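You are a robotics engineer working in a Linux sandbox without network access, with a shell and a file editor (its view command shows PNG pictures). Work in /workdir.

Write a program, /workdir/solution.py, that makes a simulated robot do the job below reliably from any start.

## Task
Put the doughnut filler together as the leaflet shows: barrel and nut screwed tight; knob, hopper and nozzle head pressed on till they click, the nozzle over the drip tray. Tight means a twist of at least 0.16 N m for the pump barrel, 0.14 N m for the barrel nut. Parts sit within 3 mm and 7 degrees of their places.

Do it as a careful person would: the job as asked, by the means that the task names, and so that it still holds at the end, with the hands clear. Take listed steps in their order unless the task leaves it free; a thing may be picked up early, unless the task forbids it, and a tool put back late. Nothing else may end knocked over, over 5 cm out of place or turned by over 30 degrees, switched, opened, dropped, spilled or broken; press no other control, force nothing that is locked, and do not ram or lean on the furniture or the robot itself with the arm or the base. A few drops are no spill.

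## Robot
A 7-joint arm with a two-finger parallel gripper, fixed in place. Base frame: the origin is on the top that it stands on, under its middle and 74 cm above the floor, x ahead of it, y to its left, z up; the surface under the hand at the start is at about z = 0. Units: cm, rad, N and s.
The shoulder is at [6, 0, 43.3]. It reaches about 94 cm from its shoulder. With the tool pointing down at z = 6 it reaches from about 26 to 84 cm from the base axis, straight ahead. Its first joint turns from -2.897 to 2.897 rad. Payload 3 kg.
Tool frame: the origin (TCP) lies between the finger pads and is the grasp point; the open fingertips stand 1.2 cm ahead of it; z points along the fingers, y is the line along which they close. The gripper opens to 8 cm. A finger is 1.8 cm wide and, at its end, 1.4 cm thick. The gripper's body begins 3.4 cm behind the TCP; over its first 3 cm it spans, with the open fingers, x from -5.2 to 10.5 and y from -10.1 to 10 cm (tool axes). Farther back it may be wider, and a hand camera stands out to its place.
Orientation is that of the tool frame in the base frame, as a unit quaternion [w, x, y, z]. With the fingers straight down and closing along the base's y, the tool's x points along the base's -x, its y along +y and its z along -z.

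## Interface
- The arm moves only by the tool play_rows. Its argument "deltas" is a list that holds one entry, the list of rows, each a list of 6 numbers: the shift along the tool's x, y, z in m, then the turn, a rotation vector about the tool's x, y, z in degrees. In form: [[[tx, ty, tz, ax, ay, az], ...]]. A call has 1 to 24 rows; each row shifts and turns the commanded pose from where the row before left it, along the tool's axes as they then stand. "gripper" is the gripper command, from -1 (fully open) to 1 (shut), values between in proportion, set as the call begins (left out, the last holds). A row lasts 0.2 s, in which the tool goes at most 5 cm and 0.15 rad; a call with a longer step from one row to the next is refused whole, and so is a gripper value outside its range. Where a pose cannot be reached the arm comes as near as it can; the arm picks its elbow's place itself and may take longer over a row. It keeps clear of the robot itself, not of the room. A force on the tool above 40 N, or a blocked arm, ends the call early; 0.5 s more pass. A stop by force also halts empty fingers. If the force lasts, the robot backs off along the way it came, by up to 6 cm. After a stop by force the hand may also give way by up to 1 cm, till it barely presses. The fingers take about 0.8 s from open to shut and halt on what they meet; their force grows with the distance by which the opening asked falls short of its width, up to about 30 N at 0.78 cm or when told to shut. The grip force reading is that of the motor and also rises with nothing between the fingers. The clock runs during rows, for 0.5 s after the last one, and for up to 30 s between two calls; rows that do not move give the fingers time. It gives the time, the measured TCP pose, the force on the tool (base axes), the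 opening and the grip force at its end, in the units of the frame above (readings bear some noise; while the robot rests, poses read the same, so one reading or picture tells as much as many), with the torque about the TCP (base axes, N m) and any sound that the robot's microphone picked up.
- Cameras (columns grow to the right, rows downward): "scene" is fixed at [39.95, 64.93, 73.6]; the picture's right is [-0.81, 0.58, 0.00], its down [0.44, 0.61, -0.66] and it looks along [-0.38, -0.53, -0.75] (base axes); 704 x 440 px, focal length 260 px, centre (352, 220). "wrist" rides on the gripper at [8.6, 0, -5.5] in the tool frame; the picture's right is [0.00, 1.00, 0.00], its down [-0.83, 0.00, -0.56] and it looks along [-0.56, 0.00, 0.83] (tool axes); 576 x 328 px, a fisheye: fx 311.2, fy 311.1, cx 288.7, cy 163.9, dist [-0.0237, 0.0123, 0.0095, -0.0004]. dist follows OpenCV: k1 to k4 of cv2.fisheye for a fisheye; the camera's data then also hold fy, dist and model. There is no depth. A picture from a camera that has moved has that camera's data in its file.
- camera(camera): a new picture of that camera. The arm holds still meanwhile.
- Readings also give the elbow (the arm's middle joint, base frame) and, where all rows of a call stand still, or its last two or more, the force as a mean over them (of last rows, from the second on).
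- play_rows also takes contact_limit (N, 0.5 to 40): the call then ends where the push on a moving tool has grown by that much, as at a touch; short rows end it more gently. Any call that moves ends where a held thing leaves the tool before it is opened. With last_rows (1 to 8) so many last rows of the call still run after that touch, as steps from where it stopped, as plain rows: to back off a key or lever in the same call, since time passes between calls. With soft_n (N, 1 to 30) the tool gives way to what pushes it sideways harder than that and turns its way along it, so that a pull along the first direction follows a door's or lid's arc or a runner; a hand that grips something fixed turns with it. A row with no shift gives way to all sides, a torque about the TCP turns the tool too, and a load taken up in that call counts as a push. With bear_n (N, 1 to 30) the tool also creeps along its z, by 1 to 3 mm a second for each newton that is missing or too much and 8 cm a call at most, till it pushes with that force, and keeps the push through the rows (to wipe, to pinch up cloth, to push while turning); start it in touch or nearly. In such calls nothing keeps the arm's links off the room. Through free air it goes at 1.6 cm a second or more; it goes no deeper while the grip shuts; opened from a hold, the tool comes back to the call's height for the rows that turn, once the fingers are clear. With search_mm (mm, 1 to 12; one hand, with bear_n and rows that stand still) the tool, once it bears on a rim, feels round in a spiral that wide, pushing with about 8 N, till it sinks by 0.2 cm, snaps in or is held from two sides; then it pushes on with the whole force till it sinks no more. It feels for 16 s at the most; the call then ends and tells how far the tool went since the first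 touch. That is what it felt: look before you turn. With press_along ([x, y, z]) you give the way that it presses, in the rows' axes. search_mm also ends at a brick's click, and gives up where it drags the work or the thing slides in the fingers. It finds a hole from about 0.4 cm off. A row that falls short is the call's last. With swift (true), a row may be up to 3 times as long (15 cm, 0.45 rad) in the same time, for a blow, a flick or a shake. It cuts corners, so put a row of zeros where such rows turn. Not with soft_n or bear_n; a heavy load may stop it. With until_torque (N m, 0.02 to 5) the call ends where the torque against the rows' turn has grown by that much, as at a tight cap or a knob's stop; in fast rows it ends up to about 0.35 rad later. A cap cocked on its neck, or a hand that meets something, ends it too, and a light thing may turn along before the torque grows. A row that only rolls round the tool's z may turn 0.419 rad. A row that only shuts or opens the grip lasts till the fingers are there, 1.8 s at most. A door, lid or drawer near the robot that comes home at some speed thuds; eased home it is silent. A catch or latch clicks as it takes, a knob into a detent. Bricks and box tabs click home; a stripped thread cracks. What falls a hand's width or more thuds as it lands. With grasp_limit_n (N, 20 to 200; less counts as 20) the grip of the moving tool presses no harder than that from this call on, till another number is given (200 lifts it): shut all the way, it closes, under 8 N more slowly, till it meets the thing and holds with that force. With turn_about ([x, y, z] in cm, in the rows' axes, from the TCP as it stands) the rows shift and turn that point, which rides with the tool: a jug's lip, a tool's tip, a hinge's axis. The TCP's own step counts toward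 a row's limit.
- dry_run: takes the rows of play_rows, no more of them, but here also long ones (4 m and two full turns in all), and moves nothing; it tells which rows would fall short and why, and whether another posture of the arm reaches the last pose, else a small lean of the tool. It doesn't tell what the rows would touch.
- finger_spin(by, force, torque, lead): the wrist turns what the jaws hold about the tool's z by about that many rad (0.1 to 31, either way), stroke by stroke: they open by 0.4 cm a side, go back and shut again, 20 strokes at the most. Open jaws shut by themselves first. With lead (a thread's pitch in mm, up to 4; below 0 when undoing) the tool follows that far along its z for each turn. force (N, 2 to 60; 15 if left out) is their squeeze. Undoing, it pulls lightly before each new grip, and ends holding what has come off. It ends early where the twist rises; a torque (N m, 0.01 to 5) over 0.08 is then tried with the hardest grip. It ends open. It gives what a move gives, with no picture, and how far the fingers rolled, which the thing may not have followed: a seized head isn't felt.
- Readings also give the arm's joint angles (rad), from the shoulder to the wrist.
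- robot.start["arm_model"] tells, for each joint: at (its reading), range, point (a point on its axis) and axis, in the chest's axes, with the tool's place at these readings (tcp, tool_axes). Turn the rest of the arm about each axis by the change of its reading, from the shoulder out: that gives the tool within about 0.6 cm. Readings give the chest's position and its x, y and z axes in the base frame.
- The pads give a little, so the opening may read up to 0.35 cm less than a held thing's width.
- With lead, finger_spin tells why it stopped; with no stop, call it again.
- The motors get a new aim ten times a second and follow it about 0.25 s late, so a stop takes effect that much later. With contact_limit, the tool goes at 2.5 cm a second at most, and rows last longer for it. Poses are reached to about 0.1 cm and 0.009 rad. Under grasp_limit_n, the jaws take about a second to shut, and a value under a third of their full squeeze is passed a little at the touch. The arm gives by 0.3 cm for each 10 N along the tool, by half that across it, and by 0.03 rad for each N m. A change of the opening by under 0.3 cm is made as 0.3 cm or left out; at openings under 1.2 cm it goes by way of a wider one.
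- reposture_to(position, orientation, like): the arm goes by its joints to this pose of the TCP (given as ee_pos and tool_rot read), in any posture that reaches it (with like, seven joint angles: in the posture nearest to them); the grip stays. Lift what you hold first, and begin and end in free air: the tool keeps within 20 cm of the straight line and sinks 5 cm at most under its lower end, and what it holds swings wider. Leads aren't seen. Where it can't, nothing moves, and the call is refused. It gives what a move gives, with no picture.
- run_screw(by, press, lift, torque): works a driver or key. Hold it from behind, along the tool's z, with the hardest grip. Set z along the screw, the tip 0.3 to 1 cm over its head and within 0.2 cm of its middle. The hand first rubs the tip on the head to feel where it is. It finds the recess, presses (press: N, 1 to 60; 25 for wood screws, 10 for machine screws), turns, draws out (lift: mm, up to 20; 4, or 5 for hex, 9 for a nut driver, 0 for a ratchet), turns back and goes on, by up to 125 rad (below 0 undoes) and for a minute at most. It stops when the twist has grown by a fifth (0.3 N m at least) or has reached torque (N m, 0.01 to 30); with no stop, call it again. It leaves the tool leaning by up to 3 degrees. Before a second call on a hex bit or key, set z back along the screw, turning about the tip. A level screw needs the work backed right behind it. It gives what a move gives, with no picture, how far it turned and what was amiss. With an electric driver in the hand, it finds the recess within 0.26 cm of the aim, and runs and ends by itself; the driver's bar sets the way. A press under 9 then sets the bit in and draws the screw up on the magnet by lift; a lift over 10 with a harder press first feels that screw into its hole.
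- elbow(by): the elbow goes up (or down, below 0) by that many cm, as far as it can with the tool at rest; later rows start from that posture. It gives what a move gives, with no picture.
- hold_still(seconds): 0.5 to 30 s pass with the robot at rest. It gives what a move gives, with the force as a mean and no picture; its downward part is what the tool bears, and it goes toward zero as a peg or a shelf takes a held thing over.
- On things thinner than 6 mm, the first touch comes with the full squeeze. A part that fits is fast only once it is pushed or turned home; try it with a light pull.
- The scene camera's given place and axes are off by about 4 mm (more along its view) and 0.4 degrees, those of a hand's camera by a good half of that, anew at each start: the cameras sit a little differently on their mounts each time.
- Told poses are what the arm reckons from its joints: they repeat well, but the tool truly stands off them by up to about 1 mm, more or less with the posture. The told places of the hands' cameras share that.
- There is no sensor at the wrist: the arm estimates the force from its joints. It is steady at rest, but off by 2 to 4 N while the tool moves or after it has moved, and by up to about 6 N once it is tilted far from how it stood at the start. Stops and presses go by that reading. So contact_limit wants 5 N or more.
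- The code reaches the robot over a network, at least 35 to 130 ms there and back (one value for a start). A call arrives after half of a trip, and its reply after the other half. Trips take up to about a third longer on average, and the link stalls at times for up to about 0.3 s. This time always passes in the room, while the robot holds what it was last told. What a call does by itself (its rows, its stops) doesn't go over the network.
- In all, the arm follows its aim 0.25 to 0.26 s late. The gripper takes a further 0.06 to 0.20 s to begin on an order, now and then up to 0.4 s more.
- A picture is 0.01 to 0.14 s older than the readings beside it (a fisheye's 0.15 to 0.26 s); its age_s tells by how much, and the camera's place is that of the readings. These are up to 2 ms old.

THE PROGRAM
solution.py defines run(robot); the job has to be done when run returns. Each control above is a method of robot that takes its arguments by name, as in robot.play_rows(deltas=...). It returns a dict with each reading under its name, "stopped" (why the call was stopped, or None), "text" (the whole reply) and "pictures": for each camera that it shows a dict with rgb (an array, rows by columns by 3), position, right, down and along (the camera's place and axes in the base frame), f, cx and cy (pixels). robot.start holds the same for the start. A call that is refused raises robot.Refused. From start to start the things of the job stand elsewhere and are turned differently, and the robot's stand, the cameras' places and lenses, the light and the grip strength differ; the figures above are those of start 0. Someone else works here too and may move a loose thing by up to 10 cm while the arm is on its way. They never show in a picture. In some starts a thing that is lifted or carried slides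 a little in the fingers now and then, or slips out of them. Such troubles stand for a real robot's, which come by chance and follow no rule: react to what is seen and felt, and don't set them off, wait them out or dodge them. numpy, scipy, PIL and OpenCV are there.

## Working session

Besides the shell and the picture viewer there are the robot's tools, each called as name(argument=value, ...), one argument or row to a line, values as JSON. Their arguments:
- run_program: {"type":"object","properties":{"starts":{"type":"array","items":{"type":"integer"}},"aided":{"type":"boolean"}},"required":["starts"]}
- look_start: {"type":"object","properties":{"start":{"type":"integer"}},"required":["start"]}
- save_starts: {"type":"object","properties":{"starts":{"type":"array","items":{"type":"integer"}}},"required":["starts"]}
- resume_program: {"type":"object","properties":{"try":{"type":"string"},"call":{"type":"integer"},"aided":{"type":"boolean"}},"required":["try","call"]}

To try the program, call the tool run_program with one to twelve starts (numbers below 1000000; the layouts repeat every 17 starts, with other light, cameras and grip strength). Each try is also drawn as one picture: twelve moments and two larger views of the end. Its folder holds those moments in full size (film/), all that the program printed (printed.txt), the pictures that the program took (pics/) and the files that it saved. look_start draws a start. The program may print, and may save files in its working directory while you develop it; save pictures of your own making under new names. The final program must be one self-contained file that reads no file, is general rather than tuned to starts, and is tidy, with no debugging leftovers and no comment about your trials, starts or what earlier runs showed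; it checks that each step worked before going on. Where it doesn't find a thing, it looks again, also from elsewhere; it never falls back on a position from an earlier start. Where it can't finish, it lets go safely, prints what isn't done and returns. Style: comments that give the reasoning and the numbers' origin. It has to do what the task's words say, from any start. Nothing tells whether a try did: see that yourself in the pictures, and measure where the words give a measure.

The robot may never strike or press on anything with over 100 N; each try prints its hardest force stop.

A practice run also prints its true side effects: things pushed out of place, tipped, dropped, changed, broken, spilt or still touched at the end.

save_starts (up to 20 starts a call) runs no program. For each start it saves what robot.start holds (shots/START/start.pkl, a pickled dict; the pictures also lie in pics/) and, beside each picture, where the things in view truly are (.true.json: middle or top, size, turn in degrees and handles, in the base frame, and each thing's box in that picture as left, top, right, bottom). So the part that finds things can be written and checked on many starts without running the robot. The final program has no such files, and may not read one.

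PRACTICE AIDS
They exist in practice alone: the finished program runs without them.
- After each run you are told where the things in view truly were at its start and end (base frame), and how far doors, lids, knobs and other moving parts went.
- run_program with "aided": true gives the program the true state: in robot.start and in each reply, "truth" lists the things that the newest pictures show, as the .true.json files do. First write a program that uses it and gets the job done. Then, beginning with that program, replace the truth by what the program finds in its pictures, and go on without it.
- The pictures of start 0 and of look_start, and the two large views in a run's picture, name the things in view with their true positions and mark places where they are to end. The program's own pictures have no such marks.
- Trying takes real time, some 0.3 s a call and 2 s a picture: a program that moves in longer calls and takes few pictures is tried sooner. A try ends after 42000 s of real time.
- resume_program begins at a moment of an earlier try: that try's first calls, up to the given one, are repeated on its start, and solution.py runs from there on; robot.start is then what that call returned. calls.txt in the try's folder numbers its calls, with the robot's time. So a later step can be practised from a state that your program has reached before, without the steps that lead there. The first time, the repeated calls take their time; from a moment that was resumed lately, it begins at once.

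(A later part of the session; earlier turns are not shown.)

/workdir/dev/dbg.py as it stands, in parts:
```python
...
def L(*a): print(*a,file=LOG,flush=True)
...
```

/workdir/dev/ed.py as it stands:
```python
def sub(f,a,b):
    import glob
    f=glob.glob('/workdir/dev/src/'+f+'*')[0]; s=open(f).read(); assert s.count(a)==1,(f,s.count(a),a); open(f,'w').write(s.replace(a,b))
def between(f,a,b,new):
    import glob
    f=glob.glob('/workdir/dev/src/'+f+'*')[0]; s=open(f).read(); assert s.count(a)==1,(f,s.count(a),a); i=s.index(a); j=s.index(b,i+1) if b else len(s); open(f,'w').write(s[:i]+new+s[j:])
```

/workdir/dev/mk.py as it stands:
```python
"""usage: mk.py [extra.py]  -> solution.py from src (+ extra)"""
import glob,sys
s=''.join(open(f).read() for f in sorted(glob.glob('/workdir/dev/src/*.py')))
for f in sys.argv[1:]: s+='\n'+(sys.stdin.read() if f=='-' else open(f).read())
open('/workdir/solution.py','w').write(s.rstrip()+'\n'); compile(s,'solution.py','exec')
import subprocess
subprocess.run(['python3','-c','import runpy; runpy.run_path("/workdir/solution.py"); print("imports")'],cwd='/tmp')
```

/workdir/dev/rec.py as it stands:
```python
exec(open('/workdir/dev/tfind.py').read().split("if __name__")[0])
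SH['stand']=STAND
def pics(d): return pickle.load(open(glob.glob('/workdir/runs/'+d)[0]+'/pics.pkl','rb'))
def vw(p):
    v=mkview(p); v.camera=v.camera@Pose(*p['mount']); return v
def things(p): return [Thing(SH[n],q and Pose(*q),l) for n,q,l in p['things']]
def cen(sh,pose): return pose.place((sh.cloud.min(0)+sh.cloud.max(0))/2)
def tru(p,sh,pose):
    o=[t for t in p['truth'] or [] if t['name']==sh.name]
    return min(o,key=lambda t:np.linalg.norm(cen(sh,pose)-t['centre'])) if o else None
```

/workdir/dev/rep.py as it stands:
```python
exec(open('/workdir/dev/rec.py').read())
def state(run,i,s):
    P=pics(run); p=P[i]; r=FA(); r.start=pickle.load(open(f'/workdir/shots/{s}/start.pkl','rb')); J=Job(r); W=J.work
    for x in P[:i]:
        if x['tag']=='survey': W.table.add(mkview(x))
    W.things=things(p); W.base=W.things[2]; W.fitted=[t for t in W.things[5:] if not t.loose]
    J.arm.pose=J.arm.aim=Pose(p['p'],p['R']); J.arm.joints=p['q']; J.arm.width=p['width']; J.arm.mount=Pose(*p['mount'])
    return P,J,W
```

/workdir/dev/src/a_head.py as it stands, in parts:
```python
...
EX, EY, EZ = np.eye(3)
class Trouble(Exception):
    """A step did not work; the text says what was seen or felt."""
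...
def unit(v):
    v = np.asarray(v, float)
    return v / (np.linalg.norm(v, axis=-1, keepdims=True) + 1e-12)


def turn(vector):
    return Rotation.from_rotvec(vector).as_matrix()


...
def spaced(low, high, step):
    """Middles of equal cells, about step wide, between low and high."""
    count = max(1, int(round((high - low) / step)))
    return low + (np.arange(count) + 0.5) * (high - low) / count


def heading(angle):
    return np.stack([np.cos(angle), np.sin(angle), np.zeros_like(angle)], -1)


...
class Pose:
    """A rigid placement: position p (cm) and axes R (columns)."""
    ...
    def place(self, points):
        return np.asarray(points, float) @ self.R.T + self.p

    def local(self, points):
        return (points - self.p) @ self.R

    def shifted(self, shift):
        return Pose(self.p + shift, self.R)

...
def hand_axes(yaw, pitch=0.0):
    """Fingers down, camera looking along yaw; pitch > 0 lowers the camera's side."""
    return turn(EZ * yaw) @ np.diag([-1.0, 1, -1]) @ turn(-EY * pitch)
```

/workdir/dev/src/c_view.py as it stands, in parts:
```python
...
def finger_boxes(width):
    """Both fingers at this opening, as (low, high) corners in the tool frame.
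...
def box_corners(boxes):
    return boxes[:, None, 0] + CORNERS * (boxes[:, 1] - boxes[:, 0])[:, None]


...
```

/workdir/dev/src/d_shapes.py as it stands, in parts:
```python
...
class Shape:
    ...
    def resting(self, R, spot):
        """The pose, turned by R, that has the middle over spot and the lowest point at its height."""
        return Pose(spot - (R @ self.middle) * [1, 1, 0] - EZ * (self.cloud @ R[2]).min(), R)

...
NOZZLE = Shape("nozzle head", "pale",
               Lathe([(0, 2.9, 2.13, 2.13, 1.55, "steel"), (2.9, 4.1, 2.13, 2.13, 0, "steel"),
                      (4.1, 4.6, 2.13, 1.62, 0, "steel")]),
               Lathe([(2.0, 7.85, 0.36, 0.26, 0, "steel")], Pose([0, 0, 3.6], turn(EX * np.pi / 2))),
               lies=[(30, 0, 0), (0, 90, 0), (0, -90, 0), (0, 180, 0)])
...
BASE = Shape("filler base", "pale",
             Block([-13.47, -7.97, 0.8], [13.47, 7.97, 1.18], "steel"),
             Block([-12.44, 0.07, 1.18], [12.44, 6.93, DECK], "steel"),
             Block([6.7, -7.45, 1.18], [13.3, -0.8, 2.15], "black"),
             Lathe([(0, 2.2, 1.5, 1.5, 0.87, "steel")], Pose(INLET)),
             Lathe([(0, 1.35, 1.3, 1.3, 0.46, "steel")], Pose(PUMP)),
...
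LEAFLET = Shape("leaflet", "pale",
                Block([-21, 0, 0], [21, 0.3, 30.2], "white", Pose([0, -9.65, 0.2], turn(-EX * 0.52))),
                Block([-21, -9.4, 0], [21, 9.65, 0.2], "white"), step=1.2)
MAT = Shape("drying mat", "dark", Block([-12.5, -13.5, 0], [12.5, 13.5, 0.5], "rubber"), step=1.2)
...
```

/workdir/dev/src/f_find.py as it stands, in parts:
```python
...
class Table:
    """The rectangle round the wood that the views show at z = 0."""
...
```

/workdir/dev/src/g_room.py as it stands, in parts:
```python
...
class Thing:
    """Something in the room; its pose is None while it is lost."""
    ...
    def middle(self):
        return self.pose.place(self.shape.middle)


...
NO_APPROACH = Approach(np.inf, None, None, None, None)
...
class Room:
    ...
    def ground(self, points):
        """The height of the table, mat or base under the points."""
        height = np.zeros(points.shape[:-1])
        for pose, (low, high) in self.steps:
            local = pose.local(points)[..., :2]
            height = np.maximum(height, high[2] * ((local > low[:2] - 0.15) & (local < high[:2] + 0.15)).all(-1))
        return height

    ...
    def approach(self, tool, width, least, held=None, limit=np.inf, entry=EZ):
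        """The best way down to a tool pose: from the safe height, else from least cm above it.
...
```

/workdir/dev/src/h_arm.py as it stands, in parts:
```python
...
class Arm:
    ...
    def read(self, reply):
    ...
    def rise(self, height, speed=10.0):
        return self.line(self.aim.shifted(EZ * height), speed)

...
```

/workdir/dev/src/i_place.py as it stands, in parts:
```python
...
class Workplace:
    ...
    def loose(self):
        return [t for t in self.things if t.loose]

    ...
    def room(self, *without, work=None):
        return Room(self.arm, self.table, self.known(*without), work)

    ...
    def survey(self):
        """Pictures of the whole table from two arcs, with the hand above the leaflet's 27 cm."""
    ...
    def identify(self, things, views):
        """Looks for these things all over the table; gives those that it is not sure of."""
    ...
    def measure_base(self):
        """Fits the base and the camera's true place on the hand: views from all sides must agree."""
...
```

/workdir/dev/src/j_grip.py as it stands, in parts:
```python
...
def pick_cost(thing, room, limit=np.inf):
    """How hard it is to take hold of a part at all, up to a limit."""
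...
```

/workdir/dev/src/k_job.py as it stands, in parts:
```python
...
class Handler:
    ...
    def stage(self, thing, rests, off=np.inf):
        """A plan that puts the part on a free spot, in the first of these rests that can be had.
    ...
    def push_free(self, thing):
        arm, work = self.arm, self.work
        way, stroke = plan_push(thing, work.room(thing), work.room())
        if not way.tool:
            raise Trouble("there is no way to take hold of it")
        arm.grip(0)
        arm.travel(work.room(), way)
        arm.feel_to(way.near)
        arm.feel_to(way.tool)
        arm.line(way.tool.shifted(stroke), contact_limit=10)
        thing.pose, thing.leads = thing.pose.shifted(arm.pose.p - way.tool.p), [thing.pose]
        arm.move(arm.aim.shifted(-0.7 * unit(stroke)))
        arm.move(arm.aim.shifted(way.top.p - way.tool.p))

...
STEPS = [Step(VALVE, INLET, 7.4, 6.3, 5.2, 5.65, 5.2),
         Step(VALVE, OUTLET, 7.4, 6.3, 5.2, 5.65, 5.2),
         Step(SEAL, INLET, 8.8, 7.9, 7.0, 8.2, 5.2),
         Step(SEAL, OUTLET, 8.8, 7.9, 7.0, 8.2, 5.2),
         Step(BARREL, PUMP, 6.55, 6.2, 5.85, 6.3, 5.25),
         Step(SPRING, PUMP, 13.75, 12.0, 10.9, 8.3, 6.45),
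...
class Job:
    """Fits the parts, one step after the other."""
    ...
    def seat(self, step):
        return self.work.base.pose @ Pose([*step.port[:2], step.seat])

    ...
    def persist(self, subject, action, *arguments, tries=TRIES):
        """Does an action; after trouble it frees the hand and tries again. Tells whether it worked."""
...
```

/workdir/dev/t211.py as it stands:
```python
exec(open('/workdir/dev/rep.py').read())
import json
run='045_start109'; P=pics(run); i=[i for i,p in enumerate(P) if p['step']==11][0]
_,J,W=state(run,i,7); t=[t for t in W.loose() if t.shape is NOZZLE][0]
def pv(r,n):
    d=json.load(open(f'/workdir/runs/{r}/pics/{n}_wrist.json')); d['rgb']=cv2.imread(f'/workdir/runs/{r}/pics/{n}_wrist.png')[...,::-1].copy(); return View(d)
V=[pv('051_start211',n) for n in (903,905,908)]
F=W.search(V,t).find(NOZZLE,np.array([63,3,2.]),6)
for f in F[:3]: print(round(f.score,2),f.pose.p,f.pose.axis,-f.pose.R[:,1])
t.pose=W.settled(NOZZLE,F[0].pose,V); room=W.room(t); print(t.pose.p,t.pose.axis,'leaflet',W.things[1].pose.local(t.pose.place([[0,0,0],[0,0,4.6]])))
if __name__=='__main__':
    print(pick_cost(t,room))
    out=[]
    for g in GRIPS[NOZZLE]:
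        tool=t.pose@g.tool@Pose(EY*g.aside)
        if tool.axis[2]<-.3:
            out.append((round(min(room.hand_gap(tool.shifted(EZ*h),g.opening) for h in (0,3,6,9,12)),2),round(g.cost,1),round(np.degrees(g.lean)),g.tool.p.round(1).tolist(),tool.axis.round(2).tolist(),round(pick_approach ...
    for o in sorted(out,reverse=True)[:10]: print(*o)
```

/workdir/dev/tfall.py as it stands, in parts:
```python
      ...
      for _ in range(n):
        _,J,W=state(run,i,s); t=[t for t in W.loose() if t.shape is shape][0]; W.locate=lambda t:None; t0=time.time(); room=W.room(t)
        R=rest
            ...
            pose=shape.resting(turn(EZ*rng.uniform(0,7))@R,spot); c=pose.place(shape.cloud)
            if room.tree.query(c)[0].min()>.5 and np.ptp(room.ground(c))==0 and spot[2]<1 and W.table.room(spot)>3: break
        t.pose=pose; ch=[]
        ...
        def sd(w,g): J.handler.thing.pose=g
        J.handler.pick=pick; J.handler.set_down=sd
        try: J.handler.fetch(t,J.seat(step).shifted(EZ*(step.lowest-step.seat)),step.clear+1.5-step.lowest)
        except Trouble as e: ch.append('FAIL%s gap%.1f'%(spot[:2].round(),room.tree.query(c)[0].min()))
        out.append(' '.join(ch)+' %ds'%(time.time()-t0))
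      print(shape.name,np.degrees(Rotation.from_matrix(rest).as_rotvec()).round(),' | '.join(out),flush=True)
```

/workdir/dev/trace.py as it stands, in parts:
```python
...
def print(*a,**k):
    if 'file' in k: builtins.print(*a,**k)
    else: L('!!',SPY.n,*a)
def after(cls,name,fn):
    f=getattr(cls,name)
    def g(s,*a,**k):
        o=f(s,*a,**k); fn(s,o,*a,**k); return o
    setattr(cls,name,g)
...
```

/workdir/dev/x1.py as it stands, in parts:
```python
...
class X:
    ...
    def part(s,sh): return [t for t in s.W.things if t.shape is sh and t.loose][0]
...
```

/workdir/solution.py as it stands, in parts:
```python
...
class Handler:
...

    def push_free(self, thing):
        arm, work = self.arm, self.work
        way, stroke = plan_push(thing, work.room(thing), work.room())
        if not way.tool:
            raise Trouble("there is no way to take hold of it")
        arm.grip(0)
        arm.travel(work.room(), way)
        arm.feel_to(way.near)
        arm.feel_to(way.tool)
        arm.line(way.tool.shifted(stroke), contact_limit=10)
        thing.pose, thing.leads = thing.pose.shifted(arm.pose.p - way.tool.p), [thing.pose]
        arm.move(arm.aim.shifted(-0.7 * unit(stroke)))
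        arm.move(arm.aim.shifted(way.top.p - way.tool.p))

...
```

```bash
cd /workdir && grep -n -A6 '^def swing' dev/src/a_head.py; python3 - <<'E'
exec(open('dev/ed.py').read())
between('j_','''def plan_push(''',None,'''# For pushing, the hand may be turned any way and lean by up to 40 degrees to any side.
PUSHING = [turn(heading(side) * lean) @ hand_axes(yaw) for lean, step in ((0.0, 7.0), (0.35, 1.0), (0.7, 0.6))
           for side in spaced(0, 2 * np.pi, step) for yaw in spaced(0, 2 * np.pi, 0.4)]


def plan_push(thing, room, whole_room):
    """How the shut fingers can slide a part to where it is easier to grip: their way down, and their stroke.

    The whole room has the part in it, the other has not.
    """
    points, tips = thing.pose.place(thing.shape.cloud), np.vstack(box_corners(finger_boxes(0)))
    foot = np.array([*thing.middle[:2], points[:, 2].min()])
    core = 0.6 * points + 0.4 * thing.middle    # the part may graze things, but not run into them
    least, best = np.inf, (NO_APPROACH, None)
    for length, way in product((4, 8, 14), heading(spaced(0, 2 * np.pi, 0.2))):
        track = core + way * np.arange(1, length + 2)[:, None, None]
        if (room.tree.query(track)[0].min() < 0.2 or room.table.room(track[-1]).min() < 6
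                or room.ground(track).max() > foot[2] + 0.3):
            continue
        cost = 0.3 * length + pick_cost(Thing(thing.shape, thing.pose.shifted(way * length)), room, least)
        # The fingertips reach 1.7 cm from their middle, and come down 0.8 cm short of the part.
        ahead, beside = (points - foot) @ way, (points - foot) @ np.cross(EZ, way)
        start, stroke = foot + way * (ahead[np.abs(beside) < 1.7].min() - 2.5), way * (length + 1)
        start[2] = max(foot[2], room.ground(start)) + 0.25
        for R in PUSHING:
            if cost < least:
                tool = Pose(start - 1.2 * R[:, 2] * [1, 1, 0] - EZ * (tips @ R[2]).min(), R)
                down = whole_room.approach(tool, 0, 4, limit=least - cost)
                if down.cost < least - cost and all(room.approach(tool.shifted(stroke * share), 0, 4, limit=10).tool
                                                    for share in (1, 0.6, 0.3)):
                    least, best = cost + down.cost, (down, stroke)
    return best


''')
E
python3 dev/mk.py; cat > /tmp/q.py <<'E'
__name__='x'
exec(open('/workdir/dev/t211.py').read())
t.pose=t.pose.shifted(EZ*.5); t0=time.time()
w,s=plan_push(t,W.room(t),W.room()); print(time.time()-t0,w.cost,w.tool.p,w.tool.axis,s)
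t.pose=t.pose.shifted(s-unit(s)); print(pick_cost(t,room),J.handler.stage(t,NOZZLE.releases).cost)
E
python3 /tmp/q.py | tail -2
```

```text
42:def swing(a, b):
43-    """The shortest rotation that takes direction a to direction b."""
44-    return turn(unit(np.cross(a, b)) * angle_between(a, b))
45-
46-
47-def wrap(angle):
48-    return (angle + np.pi) % (2 * np.pi) - np.pi
imports
10.043307304382324 0.7323096928326056 [68.294 -5.861  1.944] [-0.171  0.297 -0.939] [-2.645  4.243  0.   ]
7.816389520361668 8.143563001444232
```

```bash
cd /workdir && python3 - <<'E'
exec(open('dev/ed.py').read())
sub('j_','''        # The fingertips reach 1.7 cm from their middle, and come down 0.8 cm short of the part.
        ahead, beside = (points - foot) @ way, (points - foot) @ np.cross(EZ, way)
        start, stroke = foot + way * (ahead[np.abs(beside) < 1.7].min() - 2.5), way * (length + 1)
''','''        # The fingertips reach 1.7 cm from their middle. They come down 0.8 cm short of anything
        # in their lane, but only what lies squarely before them is sure to be pushed along.
        ahead, beside = (points - foot) @ way, np.abs((points - foot) @ np.cross(EZ, way))
        first, square = ahead[beside < 1.7].min(), ahead[beside < 0.4].min()
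        start, stroke = foot + way * (first - 2.5), way * (square - first + 1 + length)
''')
sub('k_','''        thing.pose, thing.leads = thing.pose.shifted(arm.pose.p - way.tool.p), [thing.pose]
''','''        thing.leads = [thing.pose.shifted(arm.pose.p - way.tool.p)]
''')
s=open('dev/tfall.py').read()
s=s.replace("J.handler.pick=pick;","""def pf(t):
            w,s=plan_push(t,W.room(t),W.room())
            if not w.tool: raise Trouble()
            n=np.linalg.norm(s); t.pose=t.pose.shifted(unit(s)*max(l for l in (4,8,14) if l+.99<n)); ch.append('PUSH%d'%n)
        J.handler.push_free=pf; J.handler.pick=pick;""").replace("if room.tree.query(c)[0].min()>.5 and","if 2.5>room.tree.query(c)[0].min()>.35 and").replace("out.append(' '.join(ch)+' %ds'%(time.time()-t0))","out.append(' '.join(ch)+' %ds'%(time.time()-t0) if 'PUSH' in str(ch) or 'FAIL' in str(ch) else '')").replace("' | '.join","'|'.join").replace("state(run,i,s)","state(run,i,s%17)")
open('dev/tfall2.py','w').write(s)
E
python3 dev/mk.py; (timeout 560 python3 dev/tfall2.py 045_start109 6 1 5 6 9 10 11 > /tmp/a.txt 2>&1 &  timeout 560 python3 dev/tfall2.py 045_start110 6 1 5 6 9 10 11 > /tmp/b.txt 2>&1; wait); cat /tmp/a.txt /tmp/b.txt | cut -c1-260
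```

```text
imports
valve [ 0. 91.  0.] |||||
valve [  0. 180.   0.] |||||
spring [ 0. 90.  0.] |||||
piston [ 0. 98.  0.] |||||
pump knob [ 0. 64.  0.] |||||
pump knob [ 0. 90.  0.] |||||
pump knob [  0. 180.   0.] |||||
valve [ 0. 91.  0.] |||||
valve [  0. 180.   0.] |||||
spring [ 0. 90.  0.] |||||
piston [ 0. 98.  0.] |||||
pump knob [ 0. 64.  0.] |||||FAIL[16. -2.] gap1.7 44s
pump knob [ 0. 90.  0.] |||FAIL[17.  7.] gap2.0 61s||
```

```bash
cd /workdir && sed -n '/^# For pushing/,$p' dev/src/j_grip.py | wc -l; grep -c push_free solution.py; (timeout 560 python3 dev/tfall2.py 045_start109 5 11 > /tmp/a.txt 2>&1 &  timeout 560 python3 dev/tfall2.py 045_start110 3 10 > /tmp/b.txt 2>&1; wait); cat /tmp/a.txt /tmp/b.txt | cut -c1-260
```

```text
36
2
nozzle head [ 0. 90.  0.] |6>89 5>89 5>89 5>89 5>89 FAIL[61. 16.] gap1.6 35s||5>89 5>89 5>89 5>89 5>89 FAIL[56. 13.] gap1.5 27s|
nozzle head [  0. -90.   0.] |FAIL[62.  9.] gap0.4 35s|||
hopper [ 0. 70.  0.] ||
hopper [  0. 180.   0.] ||
```

```bash
cd /workdir && cat > dev/tpush.py <<'E'
exec(open('/workdir/dev/rep.py').read())
run,k=sys.argv[1],int(sys.argv[2]); s=int(run.split('start')[1]); x0,x1,y0,y1=map(float,sys.argv[3:7]); n=int(sys.argv[7]); rng=np.random.default_rng(1)
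P=pics(run); shape=STEPS[k].shape; i=[i for i,p in enumerate(P) if p['step']==k][0]
_,J,W=state(run,i,s%17); t=[t for t in W.loose() if t.shape is shape][0]; room=W.room(t); out=[]
for _ in range(n):
    while 1:
        R=shape.rests[rng.integers(len(shape.rests))]
        if shape is NOZZLE and abs(R[2,0])>.9: R=turn(EX*.24)@R
        spot=np.array([rng.uniform(x0,x1),rng.uniform(y0,y1),0]); spot[2]=room.ground(spot)
        pose=shape.resting(turn(EZ*rng.uniform(0,7))@R,spot); c=pose.place(shape.cloud)
        if room.tree.query(c)[0].min()>.35 and np.ptp(room.ground(c))==0 and spot[2]<1.5 and W.table.room(spot)>3 and not (np.abs(W.things[1].pose.local(spot)[:2])<[21,10]).all(): break
    t.pose=pose; t0=time.time(); c=pick_cost(t,room)
    if c==np.inf:
        w,st=plan_push(t,room,W.room())
        print(spot[:2].round(),'tilt%d'%np.degrees(pose.tilt),'NONE' if not w.tool else 'push%s c%.1f'%(st[:2].round(),w.cost),'%ds'%(time.time()-t0),end=' | ',flush=True)
    else: print('.',end='',flush=True)
E
(timeout 560 python3 dev/tpush.py 045_start109 11 48 68 -6 18 40 > /tmp/a.txt 2>&1 &  timeout 560 python3 dev/tpush.py 045_start110 9 15 21 -12 18 20 > /tmp/b.txt 2>&1; wait); cat /tmp/a.txt; echo; cat /tmp/b.txt
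```

```text
..........[63. 10.] tilt89 NONE 20s | .........[65. 12.] tilt89 push[6. 2.] c3.5 27s | ...............[56.  9.] tilt89 push[-8. 13.] c6.5 19s | ...
.[17.  1.] tilt89 NONE 33s | .[18. -2.] tilt64 NONE 35s | .[16. -4.] tilt64 NONE 37s | ..[15.  4.] tilt180 NONE 32s | [15.  7.] tilt180 NONE 28s | .[ 17. -12.] tilt180 push[6. 7.] c2.3 43s | .....[18. -6.] tilt64 NONE 52s | [16. -4.] tilt64 NONE 44s | [17.  1.] tilt64 NONE 44s | 
```

```bash
cd /workdir && cat > dev/x_res.py <<'E'
def job(r):
    r.step=-1
    r.start=dict(r.start); r.start['pictures']={c:r.r.camera(camera=c)['pictures'][c] for c in('scene','wrist')}
    _ti=Table.__init__; Table.__init__=lambda s,v,h:_ti(s,v,np.array(FREE))
    try:
        J=Job(r); W=J.work; arm=J.arm
        arm.rise(max(0,32-arm.aim.p[2])); views=W.survey()
        W.identify([t for t in W.things if t.shape in (LEAFLET,BASE,MAT)],views)
        for st in STEPS[:DONE]:
            t=[t for t in W.loose() if t.shape is st.shape][0]; t.pose=J.seat(st); t.loose=False; W.fitted.append(t)
        W.measure_base()
        for v in views: v.camera=v.camera@arm.mount
        W.identify(W.loose(),views)
        after(Handler,'push_free',lambda s,o,t:L('  pushed',SPY.n))
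        for st in STEPS[DONE:]:
            t=[t for t in W.loose() if t.shape is st.shape][0]
            if not J.persist(t.shape.name,J.fit_part,st,t,tries=4): break
        L('END',len(W.fitted))
    except Exception: L('CRASH',traceback.format_exc()[-900:])
E
echo "DONE=11; FREE=[35,35,20.]" | python3 dev/mk.py dev/dbg.py dev/trace.py dev/x_res.py -; tail -2 runs/051_start211/calls.txt
```

```text
imports
848 1737.7 s play_rows
849 1738.5 s play_rows
```

resume_program(
  try="051_start211",
  call=849,
  aided=true,
)

```text
start 211: the program ran to its end; ended at 2255 s after 252 calls; force stops 0; side effects: none; picture: runs/052_start211/film.png
truly, at the start (base frame, cm): filler base middle [46.7, -1.4, 3.7], turned -45.0 degrees; valve middle [23.3, 43.0, 1.8], turned -143.0 degrees; seal ring middle [52.8, 13.2, 0.5], turned -85.0 degrees; valve middle [66.0, -32.5, 2.3], turned 9.0 degrees; seal ring middle [7.6, 30.7, 0.5], turned -137.0 degrees; hopper lid middle [76.5, -27.7, 2.2], turned 131.0 degrees; spring middle [60.6, 7.6, 2.6], turned -89.0 degrees; piston middle [55.2, -39.9, 4.5], turned -61.0 degrees; dose ring middle [37.6, -9.9, 0.6], turned -21.0 degrees; hopper middle [33.2, 23.0, 6.0], turned -27.0 degrees; nozzle head middle [57.2, 26.9, 2.3], turned -136.0 degrees; pump barrel middle [64.2, -9.6, 2.5], turned -122.0 degrees; barrel nut middle [66.0, -22.2, 1.3], turned -86.0 degrees; pump knob middle [38.8, 33.1, 1.5], turned 89.0 degrees; drying mat middle [64.5, -23.1, 0.3], turned -45.0 degrees
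truly, at the end (base frame, cm): filler base middle [46.7, -1.4, 3.7], turned -45.0 degrees; seal ring middle [43.0, 7.3, 5.7], turned -91.0 degrees; seal ring middle [56.2, -6.0, 5.7], turned 134.0 degrees; hopper lid middle [43.0, 7.2, 18.1], turned -139.0 degrees; spring middle [50.4, -0.3, 9.0], turned -78.0 degrees; piston middle [50.4, -0.3, 16.0], turned -31.0 degrees; dose ring middle [50.4, -0.3, 14.9], turned -67.0 degrees; hopper middle [42.9, 7.3, 11.6], turned -27.0 degrees; nozzle head middle [54.1, -7.9, 8.5], turned -46.0 degrees; pump barrel middle [50.4, -0.2, 9.5], turned 40.0 degrees; barrel nut middle [50.4, -0.2, 13.5], turned -17.0 degrees; pump knob middle [50.4, -0.3, 21.0], turned -150.0 degrees; drying mat middle [26.2, 19.4, 0.3], turned -48.0 degrees
```

```bash
cd /workdir && ./lf 052_start211 '1,60p' | grep -v shows
```

```text
ident doubt
base err[-0.09 0.04 0.4] tilt0/0 -45.1 mount [0.3 0.27 -0.57]
ident doubt nozzle head
== 47 nozzle head 1807.0
 insp 55 18 nozzle head 0.59 [62.38 3.12 2.15] err[-0.02 -0.04 0.05] tilt89/90
 pushed 63
 insp 71 21 nozzle head 0.62 [61.67 4.47 2.16] err[-0.03 -0.08 0.05] tilt88/89
 pushed 79
 insp 88 24 nozzle head 0.60 [60.84 5.58 2.19] err[-0.01 -0.02 0.08] tilt89/90
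 pick 99 lean110 cost 6.4 1.4 0.3 w4.22 to [60.3 18. 2.13]
!! 101 nozzle head: it slipped out of the fingers
== 110 nozzle head 1978.7
 insp 127 35 nozzle head 0.58 [65.07 10.78 2.29] err[0.04 -0.04 0.16] tilt88/90
 insp 127 35 nozzle head 0.58 [65.07 10.78 2.29] err[0.04 -0.04 0.16] tilt88/90
 pick 137 lean110 cost 7.4 3.1 0.4 w4.16 to [56.85 19.99 2.12]
 hand 39 err[0.09 -0.13 0.17] tilt90/94
 rel 141 [56.93 19.91 2.57] [3.3, -0.2, 0.6] thud
 insp 150 42 nozzle head 0.57 [57.35 17.89 2.22] err[-0.01 -0.07 0.11] tilt89/90
 pick 160 lean70 cost 4.7 0.1 0.3 w4.26 to [55.7 18. 2.12]
 hand 46 err[-0.03 0.01 0.14] tilt90/91
 rel 164 [55.78 17.95 2.31] [0.7, -0.6, 1.0] thud
 insp 173 49 nozzle head 0.61 [57.91 17.21 2.22] err[0.07 0.01 0.13] tilt89/90
 pick 183 lean58 cost 4.1 6.2 4.6 w4.22 to [58. 18. 0.]
 hand 53 err[-0.15 0.17 -0.22] tilt0/1
 rel 188 [58.06 17.96 -0.25] [2.1, 2.6, 0.5] thud
 insp 199 56 nozzle head 0.53 [58.11 17.74 2.3] err[-0.07 -0.05 0.] tilt0/0
 pick 208 lean10 cost 0.4 0.0 0.4 w4.29 to [56.15 -5.97 6.8]
 hand 60 err[0. -0.04 -0.01] tilt0/0
 rel 214 [56.19 -5.96 6.19] [-3.8, 0.9, 25.0] snap
 sight 62 nozzle head 0.80 0.16 err[0.02 -0.08 -0.1] tilt0/2
== 222 hopper lid 2208.5
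 insp 228 65 hopper lid 0.84 [76.46 -27.63 2.15] err[-0.04 0.07 -0.05] tilt0/0
 pick 237 lean0 cost 0.0 0.1 0.3 w2.14 to [43.01 7.2 16.3]
 hand 69 err[-0.07 0.02 0.03] tilt0/0
 feel 243 [42.98, 7.26, 19.13] [-0.11, 0.02, -0.58]
 rel 244 [42.89 7.23 16.44] [2.7, -0.6, 1.7] 
 sight 71 hopper lid 0.80 0.11 err[0.01 0. -0.15] tilt0/0
END 13
```

```bash
cd /workdir && ./al 052_start211 58 63 | cut -c1-120; ./al 052_start211 76 78| cut -c1-120; ./al 052_start211 138 143| cut -c1-120; ./al 052_start211 186 190| cut -c1-120
```

```text
58 repost  t1850.9 p[68.13,-6.08,15.42] F[2.6,0.0,3.4] Mz0.16 w0.0/26  
59 {'cl': 10} t1855.7 p[68.1,-6.04,4.96] F[0.6,0.2,1.9] Mz0.13 w0.0/25  
60 {'cl': 10} t1857.5 p[68.14,-6.04,1.99] F[3.6,0.9,2.8] Mz0.29 w0.0/26  
61 {'cl': 10} t1860.1 p[65.54,-1.83,2.06] F[2.1,-3.9,4.2] Mz0.1 w0.0/25  
62  t1860.9 p[65.83,-2.34,1.95] F[1.7,-1.0,2.7] Mz0.12 w0.0/26  
63  t1862.9 p[65.87,-2.41,15.42] F[2.8,-0.8,1.7] Mz0.16 w0.0/25  
76 {'cl': 10} t1909.4 p[67.41,-4.67,1.97] F[3.2,-1.2,2.7] Mz0.23 w0.0/25  
77 {'cl': 10} t1912.0 p[64.86,-0.46,2.12] F[4.4,-3.0,7.0] Mz0.26 w0.0/25  
78  t1912.8 p[65.12,-0.93,1.98] F[1.9,-0.1,3.3] Mz0.26 w0.0/25  
138 repost  t2038.2 p[57.77,18.98,15.72] F[2.9,0.0,-0.5] Mz-0.14 w4.16/31  
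139 camera 39 
140  t2040.4 p[57.81,18.97,4.78] F[3.9,-1.2,-1.0] Mz-0.1 w4.16/32  
141 {'cl': 5} t2042.8 p[57.89,18.9,3.42] F[3.3,-0.2,0.6] Mz-0.03 w4.16/32 stopped in row 9: touch 
142 {'gripper': -0.31499999999999995} t2043.8 p[57.9,18.91,3.43] F[3.2,0.2,3.2] Mz-0.04 w5.25/0  
143  t2045.8 p[57.87,18.9,15.67] F[2.8,-1.0,0.4] Mz-0.07 w5.25/0  
186 camera 53 
187  t2143.9 p[57.89,18.84,4.97] F[3.2,0.9,0.5] Mz-0.13 w4.22/33  
188 {'cl': 5} t2147.0 p[57.9,18.79,2.9] F[2.1,2.6,0.5] Mz-0.16 w4.22/33 stopped in row 11: touch 
189 {'gripper': -0.33000000000000007} t2148.0 p[57.91,18.79,2.9] F[1.8,2.8,2.3] Mz-0.16 w5.34/0  
190  t2150.0 p[57.82,18.76,15.19] F[0.5,1.8,0.9] Mz0.04 w5.34/0  
```

```bash
cd /workdir && python3 - <<'E'
exec(open('dev/ed.py').read())
sub('j_','''        # in their lane, but only what lies squarely before them is sure to be pushed along.
''','''        # in their lane, but may slide past or over all except the part's bulk.
''')
sub('j_','''        first, square = ahead[beside < 1.7].min(), ahead[beside < 0.4].min()
        start, stroke = foot + way * (first - 2.5), way * (square - first + 1 + length)
''','''        first, bulk = ahead[beside < 1.7].min(), ahead[(beside < 0.4) & (points[:, 2] > thing.middle[2])].min()
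        start, stroke = foot + way * (first - 2.5), way * (bulk - first + 1 + length)
''')
sub('k_','''    def push_free(self, thing):
''','''    def push_free(self, thing):
        """Slides a part out of a place where the hand cannot grip it."""
''')
E
python3 dev/mk.py; grep -E '.{121,}' solution.py; python3 - <<'E'
import re
s=open('/workdir/solution.py').read()
print(re.findall(r'\n{4,}',s), [l for l in s.split('\n') if l!=l.rstrip()][:3])
import collections
c=collections.Counter(re.findall(r'[A-Za-z_]\w*',s)); print([n for n in re.findall(r'def (\w+)',s)+re.findall(r'^([A-Z_]+) =',s,re.M) if c[n]<2])
E
cp solution.py dev/final_053.py
```

```text
imports
[] []
['__matmul__']
```

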